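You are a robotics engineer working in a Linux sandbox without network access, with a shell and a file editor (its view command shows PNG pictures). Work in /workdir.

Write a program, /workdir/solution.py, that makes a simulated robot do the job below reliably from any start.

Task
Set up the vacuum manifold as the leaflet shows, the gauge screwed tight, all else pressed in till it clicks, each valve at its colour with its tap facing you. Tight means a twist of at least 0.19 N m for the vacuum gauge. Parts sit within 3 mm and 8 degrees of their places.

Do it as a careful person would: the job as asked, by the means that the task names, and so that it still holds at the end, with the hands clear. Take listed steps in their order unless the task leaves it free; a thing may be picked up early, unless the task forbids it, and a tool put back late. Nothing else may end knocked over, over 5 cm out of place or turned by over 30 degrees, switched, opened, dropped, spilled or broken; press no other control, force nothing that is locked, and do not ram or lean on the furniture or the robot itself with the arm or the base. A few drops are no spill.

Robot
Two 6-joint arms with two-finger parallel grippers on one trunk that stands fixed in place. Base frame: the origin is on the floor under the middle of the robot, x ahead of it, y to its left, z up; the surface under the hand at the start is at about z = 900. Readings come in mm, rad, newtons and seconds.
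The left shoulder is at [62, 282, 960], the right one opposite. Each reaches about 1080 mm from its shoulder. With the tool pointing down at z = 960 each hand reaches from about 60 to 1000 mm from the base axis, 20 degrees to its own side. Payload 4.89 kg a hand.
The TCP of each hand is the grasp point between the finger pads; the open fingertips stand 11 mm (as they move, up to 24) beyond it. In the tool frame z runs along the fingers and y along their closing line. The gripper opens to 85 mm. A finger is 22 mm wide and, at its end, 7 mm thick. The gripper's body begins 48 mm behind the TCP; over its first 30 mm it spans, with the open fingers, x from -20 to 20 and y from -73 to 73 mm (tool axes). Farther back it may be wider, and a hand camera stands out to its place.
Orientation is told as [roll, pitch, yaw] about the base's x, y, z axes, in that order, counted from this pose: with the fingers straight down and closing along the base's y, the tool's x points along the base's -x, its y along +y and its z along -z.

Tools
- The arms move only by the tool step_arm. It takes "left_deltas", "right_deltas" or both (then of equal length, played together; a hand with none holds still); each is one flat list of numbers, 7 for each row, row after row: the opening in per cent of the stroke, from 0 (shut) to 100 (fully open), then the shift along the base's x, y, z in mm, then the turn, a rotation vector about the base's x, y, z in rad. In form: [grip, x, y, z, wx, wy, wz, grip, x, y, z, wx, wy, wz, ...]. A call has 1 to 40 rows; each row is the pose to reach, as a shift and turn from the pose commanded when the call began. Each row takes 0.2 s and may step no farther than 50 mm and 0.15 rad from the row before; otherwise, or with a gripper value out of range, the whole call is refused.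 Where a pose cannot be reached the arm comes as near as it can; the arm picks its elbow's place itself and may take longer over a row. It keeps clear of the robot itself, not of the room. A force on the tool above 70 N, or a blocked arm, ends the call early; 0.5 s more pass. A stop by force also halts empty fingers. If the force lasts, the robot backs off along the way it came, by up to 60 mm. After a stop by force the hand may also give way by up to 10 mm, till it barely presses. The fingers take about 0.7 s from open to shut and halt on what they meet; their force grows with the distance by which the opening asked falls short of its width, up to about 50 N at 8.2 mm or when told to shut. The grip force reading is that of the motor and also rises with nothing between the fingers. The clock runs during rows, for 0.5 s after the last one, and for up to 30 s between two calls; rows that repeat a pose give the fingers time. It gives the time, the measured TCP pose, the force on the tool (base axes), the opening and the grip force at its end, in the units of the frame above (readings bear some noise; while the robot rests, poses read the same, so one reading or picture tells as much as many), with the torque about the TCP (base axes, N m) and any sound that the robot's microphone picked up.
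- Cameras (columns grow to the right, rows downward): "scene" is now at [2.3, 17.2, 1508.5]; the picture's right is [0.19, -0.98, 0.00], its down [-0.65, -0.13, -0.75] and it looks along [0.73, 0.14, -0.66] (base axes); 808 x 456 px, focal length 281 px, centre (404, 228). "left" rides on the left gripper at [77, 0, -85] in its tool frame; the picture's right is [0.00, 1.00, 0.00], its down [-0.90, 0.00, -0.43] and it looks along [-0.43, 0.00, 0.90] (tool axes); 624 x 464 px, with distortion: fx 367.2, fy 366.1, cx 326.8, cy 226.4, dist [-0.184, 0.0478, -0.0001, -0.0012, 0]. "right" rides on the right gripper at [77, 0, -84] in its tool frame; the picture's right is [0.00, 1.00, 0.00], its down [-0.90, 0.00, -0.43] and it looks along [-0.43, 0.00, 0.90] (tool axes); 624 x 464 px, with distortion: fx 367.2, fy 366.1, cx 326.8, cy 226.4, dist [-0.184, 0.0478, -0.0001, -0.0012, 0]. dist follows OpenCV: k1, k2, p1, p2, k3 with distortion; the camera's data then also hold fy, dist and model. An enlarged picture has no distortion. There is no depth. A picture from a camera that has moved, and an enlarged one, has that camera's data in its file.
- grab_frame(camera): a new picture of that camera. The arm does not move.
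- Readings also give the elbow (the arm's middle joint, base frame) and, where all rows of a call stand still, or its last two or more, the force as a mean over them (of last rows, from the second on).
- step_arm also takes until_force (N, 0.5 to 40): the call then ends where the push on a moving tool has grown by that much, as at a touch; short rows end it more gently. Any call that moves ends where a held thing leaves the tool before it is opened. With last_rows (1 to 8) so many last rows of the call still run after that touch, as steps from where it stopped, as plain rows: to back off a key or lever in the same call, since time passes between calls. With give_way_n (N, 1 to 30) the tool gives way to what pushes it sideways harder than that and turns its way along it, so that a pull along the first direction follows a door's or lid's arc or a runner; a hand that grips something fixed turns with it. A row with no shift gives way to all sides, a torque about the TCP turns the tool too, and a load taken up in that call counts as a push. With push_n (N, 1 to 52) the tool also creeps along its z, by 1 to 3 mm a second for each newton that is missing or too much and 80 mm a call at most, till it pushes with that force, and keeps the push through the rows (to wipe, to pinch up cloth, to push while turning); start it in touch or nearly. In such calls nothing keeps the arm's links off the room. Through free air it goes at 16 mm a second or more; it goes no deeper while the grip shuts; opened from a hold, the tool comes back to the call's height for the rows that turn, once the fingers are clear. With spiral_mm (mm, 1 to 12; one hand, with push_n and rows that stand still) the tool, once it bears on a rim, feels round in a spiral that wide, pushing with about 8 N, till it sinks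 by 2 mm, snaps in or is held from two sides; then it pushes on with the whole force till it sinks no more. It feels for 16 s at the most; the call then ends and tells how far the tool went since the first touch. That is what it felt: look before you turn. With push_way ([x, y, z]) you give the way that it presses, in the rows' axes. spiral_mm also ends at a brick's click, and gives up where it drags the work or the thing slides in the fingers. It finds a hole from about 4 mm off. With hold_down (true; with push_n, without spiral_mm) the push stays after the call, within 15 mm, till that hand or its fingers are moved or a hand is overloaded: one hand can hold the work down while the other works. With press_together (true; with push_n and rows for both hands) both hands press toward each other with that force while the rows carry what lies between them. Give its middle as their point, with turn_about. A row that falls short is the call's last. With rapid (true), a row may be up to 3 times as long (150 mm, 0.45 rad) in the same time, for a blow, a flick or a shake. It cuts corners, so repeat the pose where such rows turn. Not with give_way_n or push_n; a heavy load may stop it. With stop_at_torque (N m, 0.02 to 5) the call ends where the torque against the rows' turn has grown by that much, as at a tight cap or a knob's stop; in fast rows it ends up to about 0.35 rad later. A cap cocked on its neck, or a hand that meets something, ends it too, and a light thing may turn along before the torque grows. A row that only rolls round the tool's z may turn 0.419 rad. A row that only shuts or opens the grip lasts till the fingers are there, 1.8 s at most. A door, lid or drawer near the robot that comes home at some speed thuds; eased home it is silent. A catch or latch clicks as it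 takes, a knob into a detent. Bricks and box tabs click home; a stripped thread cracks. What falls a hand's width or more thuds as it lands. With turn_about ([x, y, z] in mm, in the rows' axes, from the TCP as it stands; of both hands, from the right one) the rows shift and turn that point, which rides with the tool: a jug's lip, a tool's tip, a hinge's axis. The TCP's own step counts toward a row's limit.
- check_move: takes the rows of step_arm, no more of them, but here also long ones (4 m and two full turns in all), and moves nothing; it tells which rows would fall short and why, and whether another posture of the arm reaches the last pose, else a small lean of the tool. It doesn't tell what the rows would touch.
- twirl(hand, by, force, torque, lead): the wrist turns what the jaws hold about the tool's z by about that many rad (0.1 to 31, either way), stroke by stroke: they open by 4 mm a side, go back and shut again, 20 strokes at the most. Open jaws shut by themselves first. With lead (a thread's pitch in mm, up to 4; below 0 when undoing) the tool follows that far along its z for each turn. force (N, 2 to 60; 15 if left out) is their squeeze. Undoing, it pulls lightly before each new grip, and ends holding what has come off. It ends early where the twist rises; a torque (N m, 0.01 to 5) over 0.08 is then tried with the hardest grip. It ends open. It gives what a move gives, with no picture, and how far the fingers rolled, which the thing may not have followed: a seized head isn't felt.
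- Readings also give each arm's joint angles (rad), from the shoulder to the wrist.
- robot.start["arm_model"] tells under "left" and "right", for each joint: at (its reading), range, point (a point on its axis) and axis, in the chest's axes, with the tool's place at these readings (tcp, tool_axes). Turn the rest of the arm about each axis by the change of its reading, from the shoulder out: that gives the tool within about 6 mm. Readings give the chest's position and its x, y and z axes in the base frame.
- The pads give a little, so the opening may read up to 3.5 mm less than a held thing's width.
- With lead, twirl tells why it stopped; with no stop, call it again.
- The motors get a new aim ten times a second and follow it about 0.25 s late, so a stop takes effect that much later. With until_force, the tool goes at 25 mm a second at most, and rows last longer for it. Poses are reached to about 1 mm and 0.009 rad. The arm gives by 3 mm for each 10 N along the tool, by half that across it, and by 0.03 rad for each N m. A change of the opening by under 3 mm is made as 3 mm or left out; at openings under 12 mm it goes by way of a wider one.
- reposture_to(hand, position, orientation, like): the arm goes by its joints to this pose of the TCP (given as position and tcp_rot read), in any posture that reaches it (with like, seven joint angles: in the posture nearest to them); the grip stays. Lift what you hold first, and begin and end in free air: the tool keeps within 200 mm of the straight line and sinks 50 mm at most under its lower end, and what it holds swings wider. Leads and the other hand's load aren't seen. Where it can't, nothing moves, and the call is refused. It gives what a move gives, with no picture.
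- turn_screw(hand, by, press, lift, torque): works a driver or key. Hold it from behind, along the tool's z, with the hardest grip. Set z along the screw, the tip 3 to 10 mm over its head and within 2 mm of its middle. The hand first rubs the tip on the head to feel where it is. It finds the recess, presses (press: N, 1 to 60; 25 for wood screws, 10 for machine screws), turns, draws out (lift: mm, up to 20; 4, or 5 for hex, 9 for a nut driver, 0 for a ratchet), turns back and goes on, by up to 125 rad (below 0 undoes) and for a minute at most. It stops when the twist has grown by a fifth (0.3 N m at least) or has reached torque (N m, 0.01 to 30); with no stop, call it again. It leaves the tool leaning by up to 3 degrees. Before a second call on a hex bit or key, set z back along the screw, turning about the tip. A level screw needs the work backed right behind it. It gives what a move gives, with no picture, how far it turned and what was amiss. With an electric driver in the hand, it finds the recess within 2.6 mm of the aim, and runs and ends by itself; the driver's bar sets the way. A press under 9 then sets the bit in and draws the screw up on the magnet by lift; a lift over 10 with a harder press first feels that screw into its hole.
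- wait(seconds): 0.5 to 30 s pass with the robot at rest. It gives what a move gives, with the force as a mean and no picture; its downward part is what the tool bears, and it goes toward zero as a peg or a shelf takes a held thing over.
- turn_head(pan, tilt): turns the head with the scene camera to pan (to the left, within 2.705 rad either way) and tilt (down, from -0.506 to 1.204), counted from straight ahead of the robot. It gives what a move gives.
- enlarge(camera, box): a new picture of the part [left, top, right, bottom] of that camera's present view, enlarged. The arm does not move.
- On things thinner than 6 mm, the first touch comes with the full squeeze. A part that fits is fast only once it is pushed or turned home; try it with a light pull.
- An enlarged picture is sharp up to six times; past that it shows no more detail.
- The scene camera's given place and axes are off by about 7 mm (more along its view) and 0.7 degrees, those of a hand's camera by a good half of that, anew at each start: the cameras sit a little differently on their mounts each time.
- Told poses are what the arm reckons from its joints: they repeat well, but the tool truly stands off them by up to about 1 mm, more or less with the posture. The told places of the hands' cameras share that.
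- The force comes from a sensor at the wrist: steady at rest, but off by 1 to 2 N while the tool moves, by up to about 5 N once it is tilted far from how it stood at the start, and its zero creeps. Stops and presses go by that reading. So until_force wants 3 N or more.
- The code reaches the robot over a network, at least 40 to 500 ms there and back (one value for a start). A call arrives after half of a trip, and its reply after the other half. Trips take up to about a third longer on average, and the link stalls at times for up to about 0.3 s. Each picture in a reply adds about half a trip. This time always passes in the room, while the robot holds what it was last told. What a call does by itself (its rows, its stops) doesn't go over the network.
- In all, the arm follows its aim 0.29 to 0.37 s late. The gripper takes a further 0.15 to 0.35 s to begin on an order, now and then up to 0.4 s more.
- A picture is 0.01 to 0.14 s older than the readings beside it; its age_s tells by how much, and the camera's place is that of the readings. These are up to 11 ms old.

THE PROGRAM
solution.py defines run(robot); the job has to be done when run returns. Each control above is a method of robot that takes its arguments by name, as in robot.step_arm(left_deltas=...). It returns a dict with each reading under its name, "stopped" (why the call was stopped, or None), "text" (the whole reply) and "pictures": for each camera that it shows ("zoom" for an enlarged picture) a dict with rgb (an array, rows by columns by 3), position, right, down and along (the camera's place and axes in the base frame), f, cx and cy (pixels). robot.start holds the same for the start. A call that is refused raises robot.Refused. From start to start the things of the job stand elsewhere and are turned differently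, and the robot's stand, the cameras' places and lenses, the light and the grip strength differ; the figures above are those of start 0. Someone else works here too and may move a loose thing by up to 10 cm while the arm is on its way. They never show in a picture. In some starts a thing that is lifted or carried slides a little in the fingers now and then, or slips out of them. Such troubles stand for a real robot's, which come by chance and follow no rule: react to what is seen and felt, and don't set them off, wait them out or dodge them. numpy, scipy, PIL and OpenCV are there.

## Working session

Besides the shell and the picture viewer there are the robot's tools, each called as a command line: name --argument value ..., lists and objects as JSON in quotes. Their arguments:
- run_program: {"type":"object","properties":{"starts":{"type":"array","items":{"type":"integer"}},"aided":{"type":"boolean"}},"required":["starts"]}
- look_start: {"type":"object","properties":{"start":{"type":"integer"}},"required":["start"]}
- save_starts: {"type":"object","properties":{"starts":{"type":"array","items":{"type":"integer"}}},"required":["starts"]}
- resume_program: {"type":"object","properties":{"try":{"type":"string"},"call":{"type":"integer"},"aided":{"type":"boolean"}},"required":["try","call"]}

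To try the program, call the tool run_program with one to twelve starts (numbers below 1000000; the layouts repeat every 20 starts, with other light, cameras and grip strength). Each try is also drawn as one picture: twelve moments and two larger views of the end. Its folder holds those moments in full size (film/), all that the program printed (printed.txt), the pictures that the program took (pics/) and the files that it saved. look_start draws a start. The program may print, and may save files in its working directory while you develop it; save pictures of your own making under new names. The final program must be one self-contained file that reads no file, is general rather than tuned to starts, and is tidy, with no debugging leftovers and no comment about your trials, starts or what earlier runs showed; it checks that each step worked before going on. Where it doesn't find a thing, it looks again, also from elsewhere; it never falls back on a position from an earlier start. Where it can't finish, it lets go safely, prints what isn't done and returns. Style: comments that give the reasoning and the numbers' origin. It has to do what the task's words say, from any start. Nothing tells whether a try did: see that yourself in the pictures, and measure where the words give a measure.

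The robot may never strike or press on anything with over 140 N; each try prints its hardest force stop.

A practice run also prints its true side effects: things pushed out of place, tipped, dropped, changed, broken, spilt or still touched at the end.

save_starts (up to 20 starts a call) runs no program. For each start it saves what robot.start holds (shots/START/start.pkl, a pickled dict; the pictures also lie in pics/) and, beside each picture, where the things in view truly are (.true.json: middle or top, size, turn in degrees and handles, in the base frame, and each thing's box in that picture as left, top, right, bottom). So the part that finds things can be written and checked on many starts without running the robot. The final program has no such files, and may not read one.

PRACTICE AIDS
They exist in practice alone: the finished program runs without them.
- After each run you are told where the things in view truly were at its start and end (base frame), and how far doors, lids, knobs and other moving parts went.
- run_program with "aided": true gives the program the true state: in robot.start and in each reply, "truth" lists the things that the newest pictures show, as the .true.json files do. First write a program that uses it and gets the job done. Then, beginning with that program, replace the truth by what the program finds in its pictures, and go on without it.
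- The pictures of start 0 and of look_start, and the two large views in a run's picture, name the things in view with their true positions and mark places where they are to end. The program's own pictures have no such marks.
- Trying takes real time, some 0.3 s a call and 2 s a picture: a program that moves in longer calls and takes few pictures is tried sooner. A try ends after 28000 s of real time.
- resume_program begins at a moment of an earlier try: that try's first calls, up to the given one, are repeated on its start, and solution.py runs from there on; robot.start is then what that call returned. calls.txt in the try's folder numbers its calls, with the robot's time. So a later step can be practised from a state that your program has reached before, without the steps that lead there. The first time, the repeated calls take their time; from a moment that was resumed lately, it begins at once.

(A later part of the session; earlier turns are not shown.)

View /workdir/v/a.png

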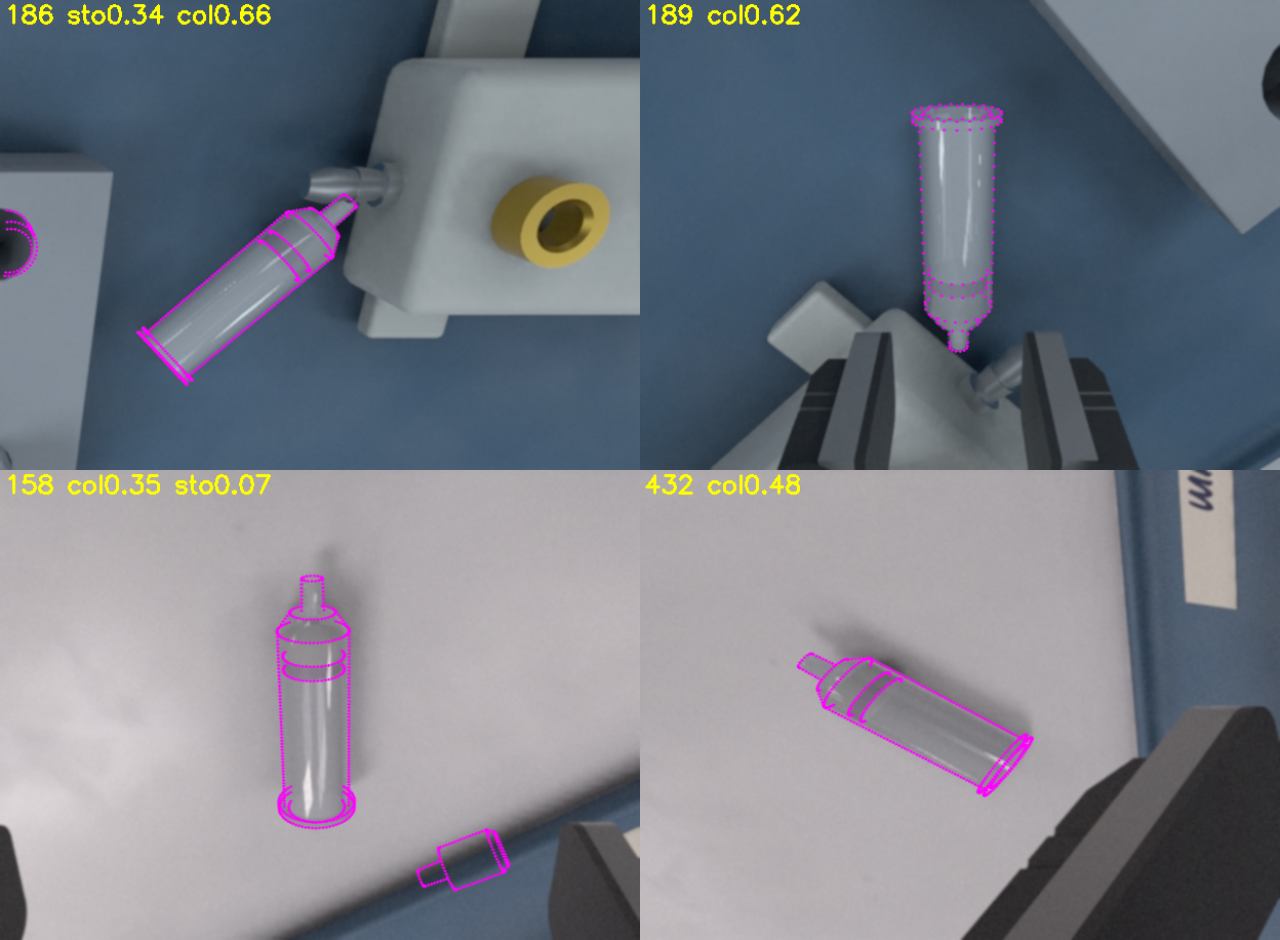

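```bash
cd /workdir && ls && wc -l src/* && cat dev/build.py && cat dev/sub.py
```

```text
dev
pics
runs
shots
solution.py
src
start0
v
  100 src/10_geom.py
  183 src/20_shapes.py
  170 src/25_things.py
  257 src/30_view.py
  222 src/40_arm.py
  230 src/50_bench.py
  135 src/60_plan.py
  295 src/70_scout.py
  393 src/80_job.py
 1985 total
import glob,sys
# python3 dev/build.py [extra files]: src/*.py (+ extras) -> solution.py
parts=[open(f).read().strip('\n') for f in sorted(glob.glob('/workdir/src/*.py'))+sys.argv[1:]]
open('/workdir/solution.py','w').write('\n\n\n'.join(parts)+'\n')
def sub(p,a,b):
    p='/workdir/src/'+p if '/' not in p else p
    s=open(p).read(); assert s.count(a)==1,(p,a[:60],s.count(a)); open(p,'w').write(s.replace(a,b))
def cut(p,a,b,new):
    p='/workdir/src/'+p; s=open(p).read(); i=s.index(a); j=s.index(b,i) if b else len(s); open(p,'w').write(s[:i]+new+s[j:])
T='25_things.py'; B='50_bench.py'; V='30_view.py'; S='70_scout.py'; J='80_job.py'; A='40_arm.py'; P='60_plan.py'
```

```bash
cd /workdir && cat src/10_geom.py src/20_shapes.py src/25_things.py
```

```text
import collections
import contextlib
import functools
import itertools
import math
import re

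import cv2
import numpy as np
from scipy.spatial.transform import Rotation

# ---------------------------------------------------------------------------
# Geometry.  A pose is a 4 x 4 matrix; lengths are mm, angles rad.
# ---------------------------------------------------------------------------
X, Y, Z = np.eye(3)
DOWN = np.diag([-1.0, 1.0, -1.0])  # the tool's axes at roll = pitch = yaw = 0


def vec(*values):
    return np.array(values, float)


def norm(v):
    return np.linalg.norm(v, axis=-1)


def unit(v):
    return v / np.maximum(norm(v), 1e-9)[..., None]


def rot(v):
    """Rotation matrix of a rotation vector."""
    return cv2.Rodrigues(np.array(v, float))[0]


def rotvec(R):
    return Rotation.from_matrix(R).as_rotvec()


def angle(a, b):
    return math.acos(np.clip(unit(a) @ unit(b), -1.0, 1.0))


def wrap(a):
    return (a + math.pi) % (2 * math.pi) - math.pi


def heading(v):
    return math.atan2(v[1], v[0])


def pose(R=np.eye(3), p=(0, 0, 0)):
    T = np.eye(4)
    T[:3, :3], T[:3, 3] = R, p
    return T


def shift(*p):
    return pose(p=np.ravel(p))


def turn(v):
    return pose(rot(v))


def inv(T):
    return pose(T[:3, :3].T, -T[:3, :3].T @ T[:3, 3])


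def apply(T, points):
    return np.asarray(points, float) @ T[:3, :3].T + T[:3, 3]


def step6(x):
    """The small pose change with shift x[:3] and rotation vector x[3:6]."""
    return pose(rot(x[3:6]), x[:3])


def nudged(T, x):
    """T shifted by x[:3] and turned by x[3:6] about its own origin, in the outer axes."""
    return pose(rot(x[3:6]) @ T[:3, :3], T[:3, 3] + x[:3])


def axes_from(z, x):
    """Axes with this z, and x as near to the given one as it can be."""
    z = unit(z)
    x = unit(x - z * (x @ z))
    return np.stack([x, np.cross(z, x), z], 1)


def spread(a, b, gap):
    """Evenly spaced values inside a..b, about `gap` apart."""
    n = max(1, round(abs(b - a) / gap))
    return a + (b - a) * (np.arange(n) + 0.5) / n


def grid(reach, gap):
    """Shifts `gap` apart, up to `reach` (one value for each axis) either way."""
    steps = [gap * np.arange(-round(r / gap), round(r / gap) + 1) for r in reach]
    return np.stack(np.meshgrid(*steps), -1).reshape(-1, 3)
# ---------------------------------------------------------------------------
# Shapes.  Each gives the edges that it shows to an eye (points and their
# tangents), and tells which lines of sight it blocks.  Those with a colour
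# also have a `core`: points at which a picture should show that colour.
# ---------------------------------------------------------------------------
SKIN = 0.2  # solids are shrunk by this, so that they don't hide their own edges


def slab(start, way, low, high):
    """Interval of t in which start + t * way lies between low and high."""
    way = np.where(np.abs(way) < 1e-9, 1e-9, way)
    a, b = (low - start) / way, (high - start) / way
    return np.minimum(a, b), np.maximum(a, b)


def between(a, b, gap):
    return a + spread(0, 1, gap / max(norm(b - a), 1e-6))[:, None] * (b - a)


class Line:
    """A straight edge."""
    colour = None

    def __init__(self, a, b):
        self.a, self.b = vec(*a), vec(*b)

    def edges(self, eye, gap):
        points = between(self.a, self.b, gap)
        return points, np.tile(unit(self.b - self.a), (len(points), 1))


class Ring(Line):
    """A circle on a face: a hole's rim or a printed dot."""

    def __init__(self, centre, radius, colour=None, axis=Z):
        self.centre, self.radius, self.colour = vec(*centre), radius, colour
        self.u, self.v = np.roll(axis, 1), np.roll(axis, 2)
        self.core = self.centre + 0.6 * radius * np.array([self.u, self.v, -self.u, -self.v])

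    def edges(self, eye, gap):
        a = spread(0, 2 * math.pi, min(gap / self.radius, 0.5))[:, None]
        out = np.cos(a) * self.u + np.sin(a) * self.v
        return self.centre + self.radius * out, np.cos(a) * self.v - np.sin(a) * self.u


class Patch(Line):
    """Points of a surface that has a colour and no edges."""

    def __init__(self, points, colour):
        self.core, self.colour = np.array(points, float), colour

    def edges(self, eye, gap):
        return join([])


class Rod:
    """A cylinder or cone from `low` to `high` along an axis through `at`.  `rims` are
    the ends that show an edge; `clear` is how deep one can see into its side."""

    def __init__(self, low, high, radius, top_radius=None, colour=None, axis=Z, at=(0, 0, 0),
                 rims=(0, 1), clear=SKIN):
        self.low, self.high, self.axis, self.at, self.clear = low, high, axis, vec(*at), clear
        self.radii, self.colour = (radius, top_radius or radius), colour
        self.ends = [Ring(self.at + h * axis, r, axis=axis) for h, r in zip((low, high), self.radii)]
        self.rims = [self.ends[i] for i in rims]
        # Off the axis, as a highlight may run along the middle.
        self.core = np.concatenate([between(a, b, 4) for a, b in zip(*(end.core for end in self.ends))])

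    def edges(self, eye, gap):
        found = [ring.edges(eye, gap) for ring in self.rims]
        (r0, r1), length = self.radii, self.high - self.low
        height = (eye - self.at) @ self.axis
        out = eye - self.at - height * self.axis
        # The outline runs where the line of sight grazes the side.
        cos = (r0 + (r1 - r0) * (height - self.low) / length) / max(norm(out), 1e-6)
        if abs(cos) < 0.9:
            out = unit(out)
            across = math.sqrt(1 - cos * cos) * np.cross(self.axis, out)
            for side in (cos * out + across, cos * out - across):
                found.append(Line(self.ends[0].centre + r0 * side,
                                  self.ends[1].centre + r1 * side).edges(eye, gap))
        return join(found)

    def blocks(self, points, eye):
        start, way = points - self.at, eye - points
        h, dh = start @ self.axis, way @ self.axis
        t0, t1 = slab(h, dh, self.low + SKIN, self.high - SKIN)
        a = np.maximum((way * way).sum(1) - dh * dh, 1e-9)
        b = (start * way).sum(1) - h * dh
        c = (start * start).sum(1) - h * h - (min(self.radii) - self.clear) ** 2
        root = np.sqrt(np.maximum(b * b - a * c, 0))
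        return np.maximum(np.maximum(t0, (-b - root) / a), 0) < np.minimum(t1, (-b + root) / a)

    def hull(self, gap):
        return np.concatenate([ring.edges(None, gap)[0] for ring in self.ends])

    def distance(self, points):
        h = (points - self.at) @ self.axis
        out = np.stack([norm(points - self.at - h[..., None] * self.axis) - max(self.radii),
                        np.maximum(self.low - h, h - self.high)], -1)
        return norm(np.maximum(out, 0)) + np.minimum(out.max(-1), 0)


class Block:
    """A box between two corners, with its edges rounded off by `bevel`."""

    def __init__(self, low, high, bevel=0.0, colour=None, drawn=True):
        self.low, self.high = np.minimum(low, high) * 1.0, np.maximum(low, high) * 1.0
        self.bevel, self.colour, self.drawn = bevel, colour, drawn
        inset = (self.high - self.low).min() / 2
        self.core = between(self.low + inset, self.high - inset, 0.9 * inset)

    def edges(self, eye, gap):
        found = []
        low, high = self.low + self.bevel, self.high - self.bevel
        for k, si, sj in itertools.product(range(3 * self.drawn), (-1, 1), (-1, 1)):
            i, j = (k + 1) % 3, (k + 2) % 3
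            a = low.copy()
            a[i], a[j] = high[i] if si > 0 else low[i], high[j] if sj > 0 else low[j]
            facing_i, facing_j = si * (eye[i] - a[i]), sj * (eye[j] - a[j])
            if facing_i * facing_j < 0:  # on the outline: graze the rounding
                graze = self.bevel / math.hypot(facing_i, facing_j)
                a[i] += si * graze * abs(facing_j)
                a[j] += sj * graze * abs(facing_i)
            elif self.bevel or facing_i < 0:  # a rounded crease is too soft to place
                continue
            b = a.copy()
            b[k] = high[k]
            found.append(Line(a, b).edges(eye, gap))
        return join(found)

    def blocks(self, points, eye):
        inset = SKIN + 0.3 * self.bevel
        t0, t1 = slab(points, eye - points, self.low + inset, self.high - inset)
        return np.maximum(t0.max(1), 0) < np.minimum(t1.min(1), 1)

    def hull(self, gap):
        corners = np.array(list(itertools.product(*zip(self.low, self.high))))
        return np.concatenate([corners] + [between(a, b, gap) for a, b in
                                           itertools.combinations(corners, 2) if (a != b).sum() == 1])

    def distance(self, points):
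        out = np.maximum(self.low - points, points - self.high)
        return norm(np.maximum(out, 0)) + np.minimum(out.max(-1), 0)


def join(pieces):
    pieces = pieces or [(np.zeros((0, 3)), np.zeros((0, 3)))]
    return tuple(np.concatenate(column) for column in zip(*pieces))


def solids(shapes):
    return [shape for shape in shapes if not isinstance(shape, Line)]


def hull(shapes, gap):
    """Points along the edges of these shapes."""
    return np.concatenate([shape.hull(gap) for shape in solids(shapes)])


def hidden(shapes, points, eye):
    covered = np.zeros(len(points), bool)
    for shape in solids(shapes):
        covered |= shape.blocks(points, eye)
    return covered


def outline(shapes, eye, gap):
    """The edges of these shapes that an eye (in their frame) can see."""
    points, tangents = join([shape.edges(eye, gap) for shape in shapes])
    seen = ~hidden(shapes, points, eye)
    return points[seen], tangents[seen]


def patches(shapes, eye):
    """For each colour, the points at which an eye should see it."""
    found = {}
    for colour in dict.fromkeys(shape.colour for shape in shapes if shape.colour):
        points = np.concatenate([shape.core for shape in shapes if shape.colour == colour])
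        found[colour] = points[~hidden([s for s in shapes if s.colour != colour], points, eye)]
    return found


# ---------------------------------------------------------------------------
# The things of the job.  Sizes come from fitting these shapes to close-ups.
# ---------------------------------------------------------------------------
# The leaflet's order of the ports, from the end away from the gauge.
PORT_COLOURS = ("red", "yellow", "black", "green", "blue", "black")

# Manifold: the origin is the middle of the row of ports, at their tops; x points
# away from the side with the dots, which is the side that faces the robot.
PORTS = [vec(0, 100 - 40 * i, 0) for i in range(6)]
BOSS = vec(0, -149, 0)
MANIFOLD_HEIGHT = 60
MANIFOLD = ([Rod(-12, 0, 7.5, at=p, rims=(1,)) for p in PORTS] + [Ring(p, 4.56) for p in PORTS]
            + [Ring(p + (-21, 0, -11.8), 6.45, c) for p, c in zip(PORTS, PORT_COLOURS)]
            + [Rod(-12, 0, 10.4, at=BOSS, rims=(1,)), Ring(BOSS, 6.66)])

# A way to take a part: the point between the pads and their closing line (None for
# any line across the axis), the width there, a cost against better ways, and where
# on the pads the point may lie: off their middle, and up from their ends.
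Hold = collections.namedtuple("Hold", "point line width cost offsets depths",
                              defaults=(0.0, (0, -3.5, 3.5, -7, 7), (5.5, 4.0, 2.5, 1.0)))
# The pinch of a lying part's tip.  The pads' edge stays 2.3 mm from the shoulder: four
# times the error with which camera and arm together place it.
TIP_PINCH = Hold((0, 0, -5), None, 5.6, 0.0, (8.3,))
BY_TIP = TIP_PINCH._replace(cost=1.5, offsets=(-8.3, 8.3))  # the same, either way round


class Part:
    """A kind of part.  Its origin is at its shoulder, with z up; the tip (or the
    gauge's thread) reaches 9 mm below that."""

    def __init__(self, name, shapes, length, width, bite, signs, mark, pinch, holds, rests, least, sure):
        self.name, self.shapes, self.length = name, shapes, length
        self.width, self.bite = width, bite  # held round its top: the width, and how far down
        self.signs = signs  # for each telling colour, the least and most that shows, in mm2
        self.mark = mark  # about the middle of what has those colours
        self.pinch, self.holds = pinch, holds  # a hold that leaves its top free, and any others
        self.rests = rests  # the ways it may lie or stand
        # The agreement that counts as a find, and one that no wrong pose of it reaches.
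        self.least, self.sure = least, sure
        self.grain = max(1.2, width / 20)  # mm between the poses that a search tries
        self.hull = hull(shapes, 3)
        self.trunk = max((s for s in shapes if isinstance(s, Rod)), key=lambda rod: rod.high - rod.low)

    def foot(self, T):
        """Height of its lowest point."""
        return apply(T, self.hull)[:, 2].min()

    def middle(self, T):
        return apply(T, (0, 0, (self.length - TIP) / 2))


TIP = 9
YAWS = np.radians(np.arange(0, 360, 15))
# The round bodies feel twelve-sided: pads that shut on them roll them to these lines.
FLATS = [rot(yaw * Z) @ X for yaw in YAWS[1::2]]


def lying(rolls, tilts):
    return [rot(yaw * Z) @ rot(math.radians(90 - tilt) * Y) @ rot(math.radians(90 + roll) * Z)
            for yaw in YAWS for roll in rolls for tilt in tilts]


def tip(colour):
    return Rod(-TIP, 0, 2.66, 2.97, colour, rims=(0,))


def valve(colour):
    """The tap points along x.  Lying flat, a valve rests on one end of the handle,
    with the tap 15 degrees above level; on a rim it takes other rolls and tilts."""
    shapes = [tip("white"), Rod(0, 32, 7, colour="white"), Ring((0, 0, 32), 4.65),
              Rod(-9, -5.5, 4.8, colour=colour, axis=X, at=(0, 0, 11), rims=(0,)),
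              Rod(5.5, 12, 4.8, colour=colour, axis=X, at=(0, 0, 11), rims=()),
              Block((12, -11, 7.5), (18, 11, 14.5), 1.0, colour)]
    holds = [Hold((0, 0, 28.5), None, 14), Hold((0, 0, 11.5), Z, 41, 1.0),
             Hold((4.5, 0, 11), X, 27, 1.5), BY_TIP]
    # The handle's upper end stands out even where the body is hemmed in.
    holds += [Hold((15, y, 11), Z, 7, 2.0, depths=(2.5, 1.0, 0.0)) for y in (-8, 8)]
    rests = lying((-10, 15, 50, 90, 130, 165, 190), (0, -18, 18)) + [rot(yaw * Z) for yaw in YAWS]
    return Part(f"{colour} valve", shapes, length=32, width=14, bite=13, signs={colour: (30, 900)},
                mark=vec(13, 0, 11), pinch=TIP_PINCH, holds=holds, rests=rests, least=0.42, sure=0.65)


VALVES = {colour: valve(colour) for colour in PORT_COLOURS if colour != "black"}
ON_END = [np.eye(3), DOWN]
STOPPER = Part(
    "stopper", [tip("black"), Rod(0, 16, 6.9, colour="black"), Rod(16, 18, 6.9, 5.5, rims=(1,))],
    length=18, width=13.8, bite=11, signs={"black": (30, 900)}, mark=vec(0, 0, 7), pinch=TIP_PINCH,
    holds=[Hold((0, 0, 8), None, 13.8), Hold((0, 0, 4.5), Z, 27, 1.0), BY_TIP]
    # Corner to corner: the pads' friction holds it up to 35 degrees askew.
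    + [Hold((1.3 * side, 0, 4.5), rot(side * skew * Y) @ Z, width, 1.0 + 2 * skew)
       for side in (-1, 1) for skew, width in ((0.3, 28.1), (0.6, 26.8))],
    rests=lying((0,), (0, -20, 20)) + ON_END, least=0.42, sure=0.58)
# Clear plastic, through which the two edges of its filter show.  The thin lip round
# its mouth is seen, but the pads shut on the tube as if it weren't there.
COLUMN = Part(
    "column", [tip(None), Rod(0, 5, 6, 9.5, rims=(0,)), Rod(5, 60, 9.5, rims=(0,), clear=2),
               Ring((0, 0, 12), 8.3), Ring((0, 0, 16), 8.3),
               Ring((0, 0, 58), 11.2), Ring((0, 0, 60), 11.2), Ring((0, 0, 60), 8.3)],
    length=60, width=18.4, bite=22, signs={"mauve": (12, 400)}, mark=vec(0, 0, 14),
    pinch=Hold((0, 0, 14), None, 18.4),
    holds=[Hold((0, 0, z), None, 18.4, 0.01 * abs(z - 32)) for z in (12, 32, 54)],
    rests=lying((0,), (0, -25, 25, 45, 65)) + ON_END, least=0.39, sure=0.52)
# Toppled, it rests on the rims of its thread and case, 41 degrees above level, or on its
# side; against a fixture it takes any tilt.
GAUGE = Part(
    "gauge", [Rod(-TIP, 0, 4.85, colour="brass", rims=(0,)), Rod(0, 11.8, 8.5, colour="brass", rims=(0,)),
              Rod(11.8, 33.6, 23.5, clear=1.5),
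              Ring((0, 0, 33.8), 21.2, "white"), Patch(Ring((0, 0, 11.8), 18).edges(None, 8)[0], "dark"),
              Patch(Ring((0, 0, 23), 22.3).edges(None, 8)[0], "dark")],
    length=34, width=47.6, bite=18, signs={"white": (800, 2600), "black": (350, 4000), "brass": (100, 500)}, mark=vec(0, 0, 23),
    pinch=Hold((0, 0, -2), None, 18, 0.0, (0,)), holds=[Hold((0, 0, 24), None, 47.6)],
    rests=lying((15,), (0, 41, 20, 65, -22, -45, -68)) + ON_END, least=0.37, sure=0.55)
KIT = {GAUGE: 1, STOPPER: 2, COLUMN: 4, **dict.fromkeys(VALVES.values(), 1)}  # how many of each


def frame(*corners, inset=0.0):
    """Lines round a polygon, each ending `inset` short of its corners."""
    corners = np.array(corners, float)
    return [Line(a + inset * unit(b - a), b - inset * unit(b - a))
            for a, b in zip(corners, np.roll(corners, 1, 0))]


# What is only in the way.  The origins of these lie on the tray's floor, but the
# leaflet's: it is an A3 board that leans back by 30 degrees from its lower right corner.
TRAY_FLOOR = 4  # above the bench


def tray_border(out):
    x, y = 150 + out, 420 + out
    return frame((x, y, 4), (x, -y, 4), (-x, -y, 4), (-x, y, 4), inset=18)


# The colours on either side tell the rim's outer edge from its inner one.
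TRAY = tray_border(0) + [Patch(outline(tray_border(out), None, 30)[0], colour)
                         for out, colour in ((-4, "tray"), (4, "white"))]
HOLDER = ([Block((-55, -75, 0), (55, 75, 16))]
          + [Ring((x, y, 16), 3.4) for x in (-35, 35) for y in (-55, 0, 55)])
RACK = [Block((-55, -80, 0), (55, 80, 34))]
COLUMN_HOLES = [shift(x, y, 34) for x in (-35, 35) for y in (0, 50)]
RACKED_AT = {COLUMN: 13, GAUGE: 34}  # heights of their shoulders in the rack
LEAFLET = frame((0, 0, 0), (0, 420, 0), (150, 420, 260), (150, 0, 260))


def fingertips(width):
    """How far the fingertips stand beyond the TCP: each finger swings on a 57.5 mm
    link, which stands 37 mm out and 44 mm ahead when the hand is open."""
    return 11 + math.sqrt(57.5 ** 2 - (37 - (STROKE - width) / 2) ** 2) - 44


def pads(width):
    """The edges of the two pads that the hand's camera sees best (tool frame)."""
    end, lines = fingertips(width), []
    for side in (-1, 1):
        for a, b in (((-11, 0, -34), (-11, 0, -5)), ((11, 6.6, -35), (11, 6.6, -5)),
                     ((10.4, .7, -2.6), (10.4, 5.6, -2.6)), ((11, 2.2, -37.4), (11, 6.2, -37.4))):
            lines.append(Line(*[(x, side * (width / 2 + y), end + z) for x, y, z in (a, b)]))
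    return lines


def fingers(width):
    """Boxes round both fingers: pad, its back, and the two links above it."""
    end, inner = fingertips(width), width / 2
    return [Block((-x, side * y0, z0), (x, side * y1, z1)) for side in (-1, 1)
            for x, y0, y1, z0, z1 in ((11, inner, inner + 7, end - 38, end),
                                      (7.5, inner + 7, inner + 15, end - 38, end - 6),
                                      (14, inner + 3, inner + 31, end - 62, end - 36),
                                      (20, 0, max(64, inner + 31), -90, min(end - 62, -45)))]


WRIST = [Rod(-142, -70, 37.5), Block((40, -22, -125), (100, 22, -72))]  # body and camera
```

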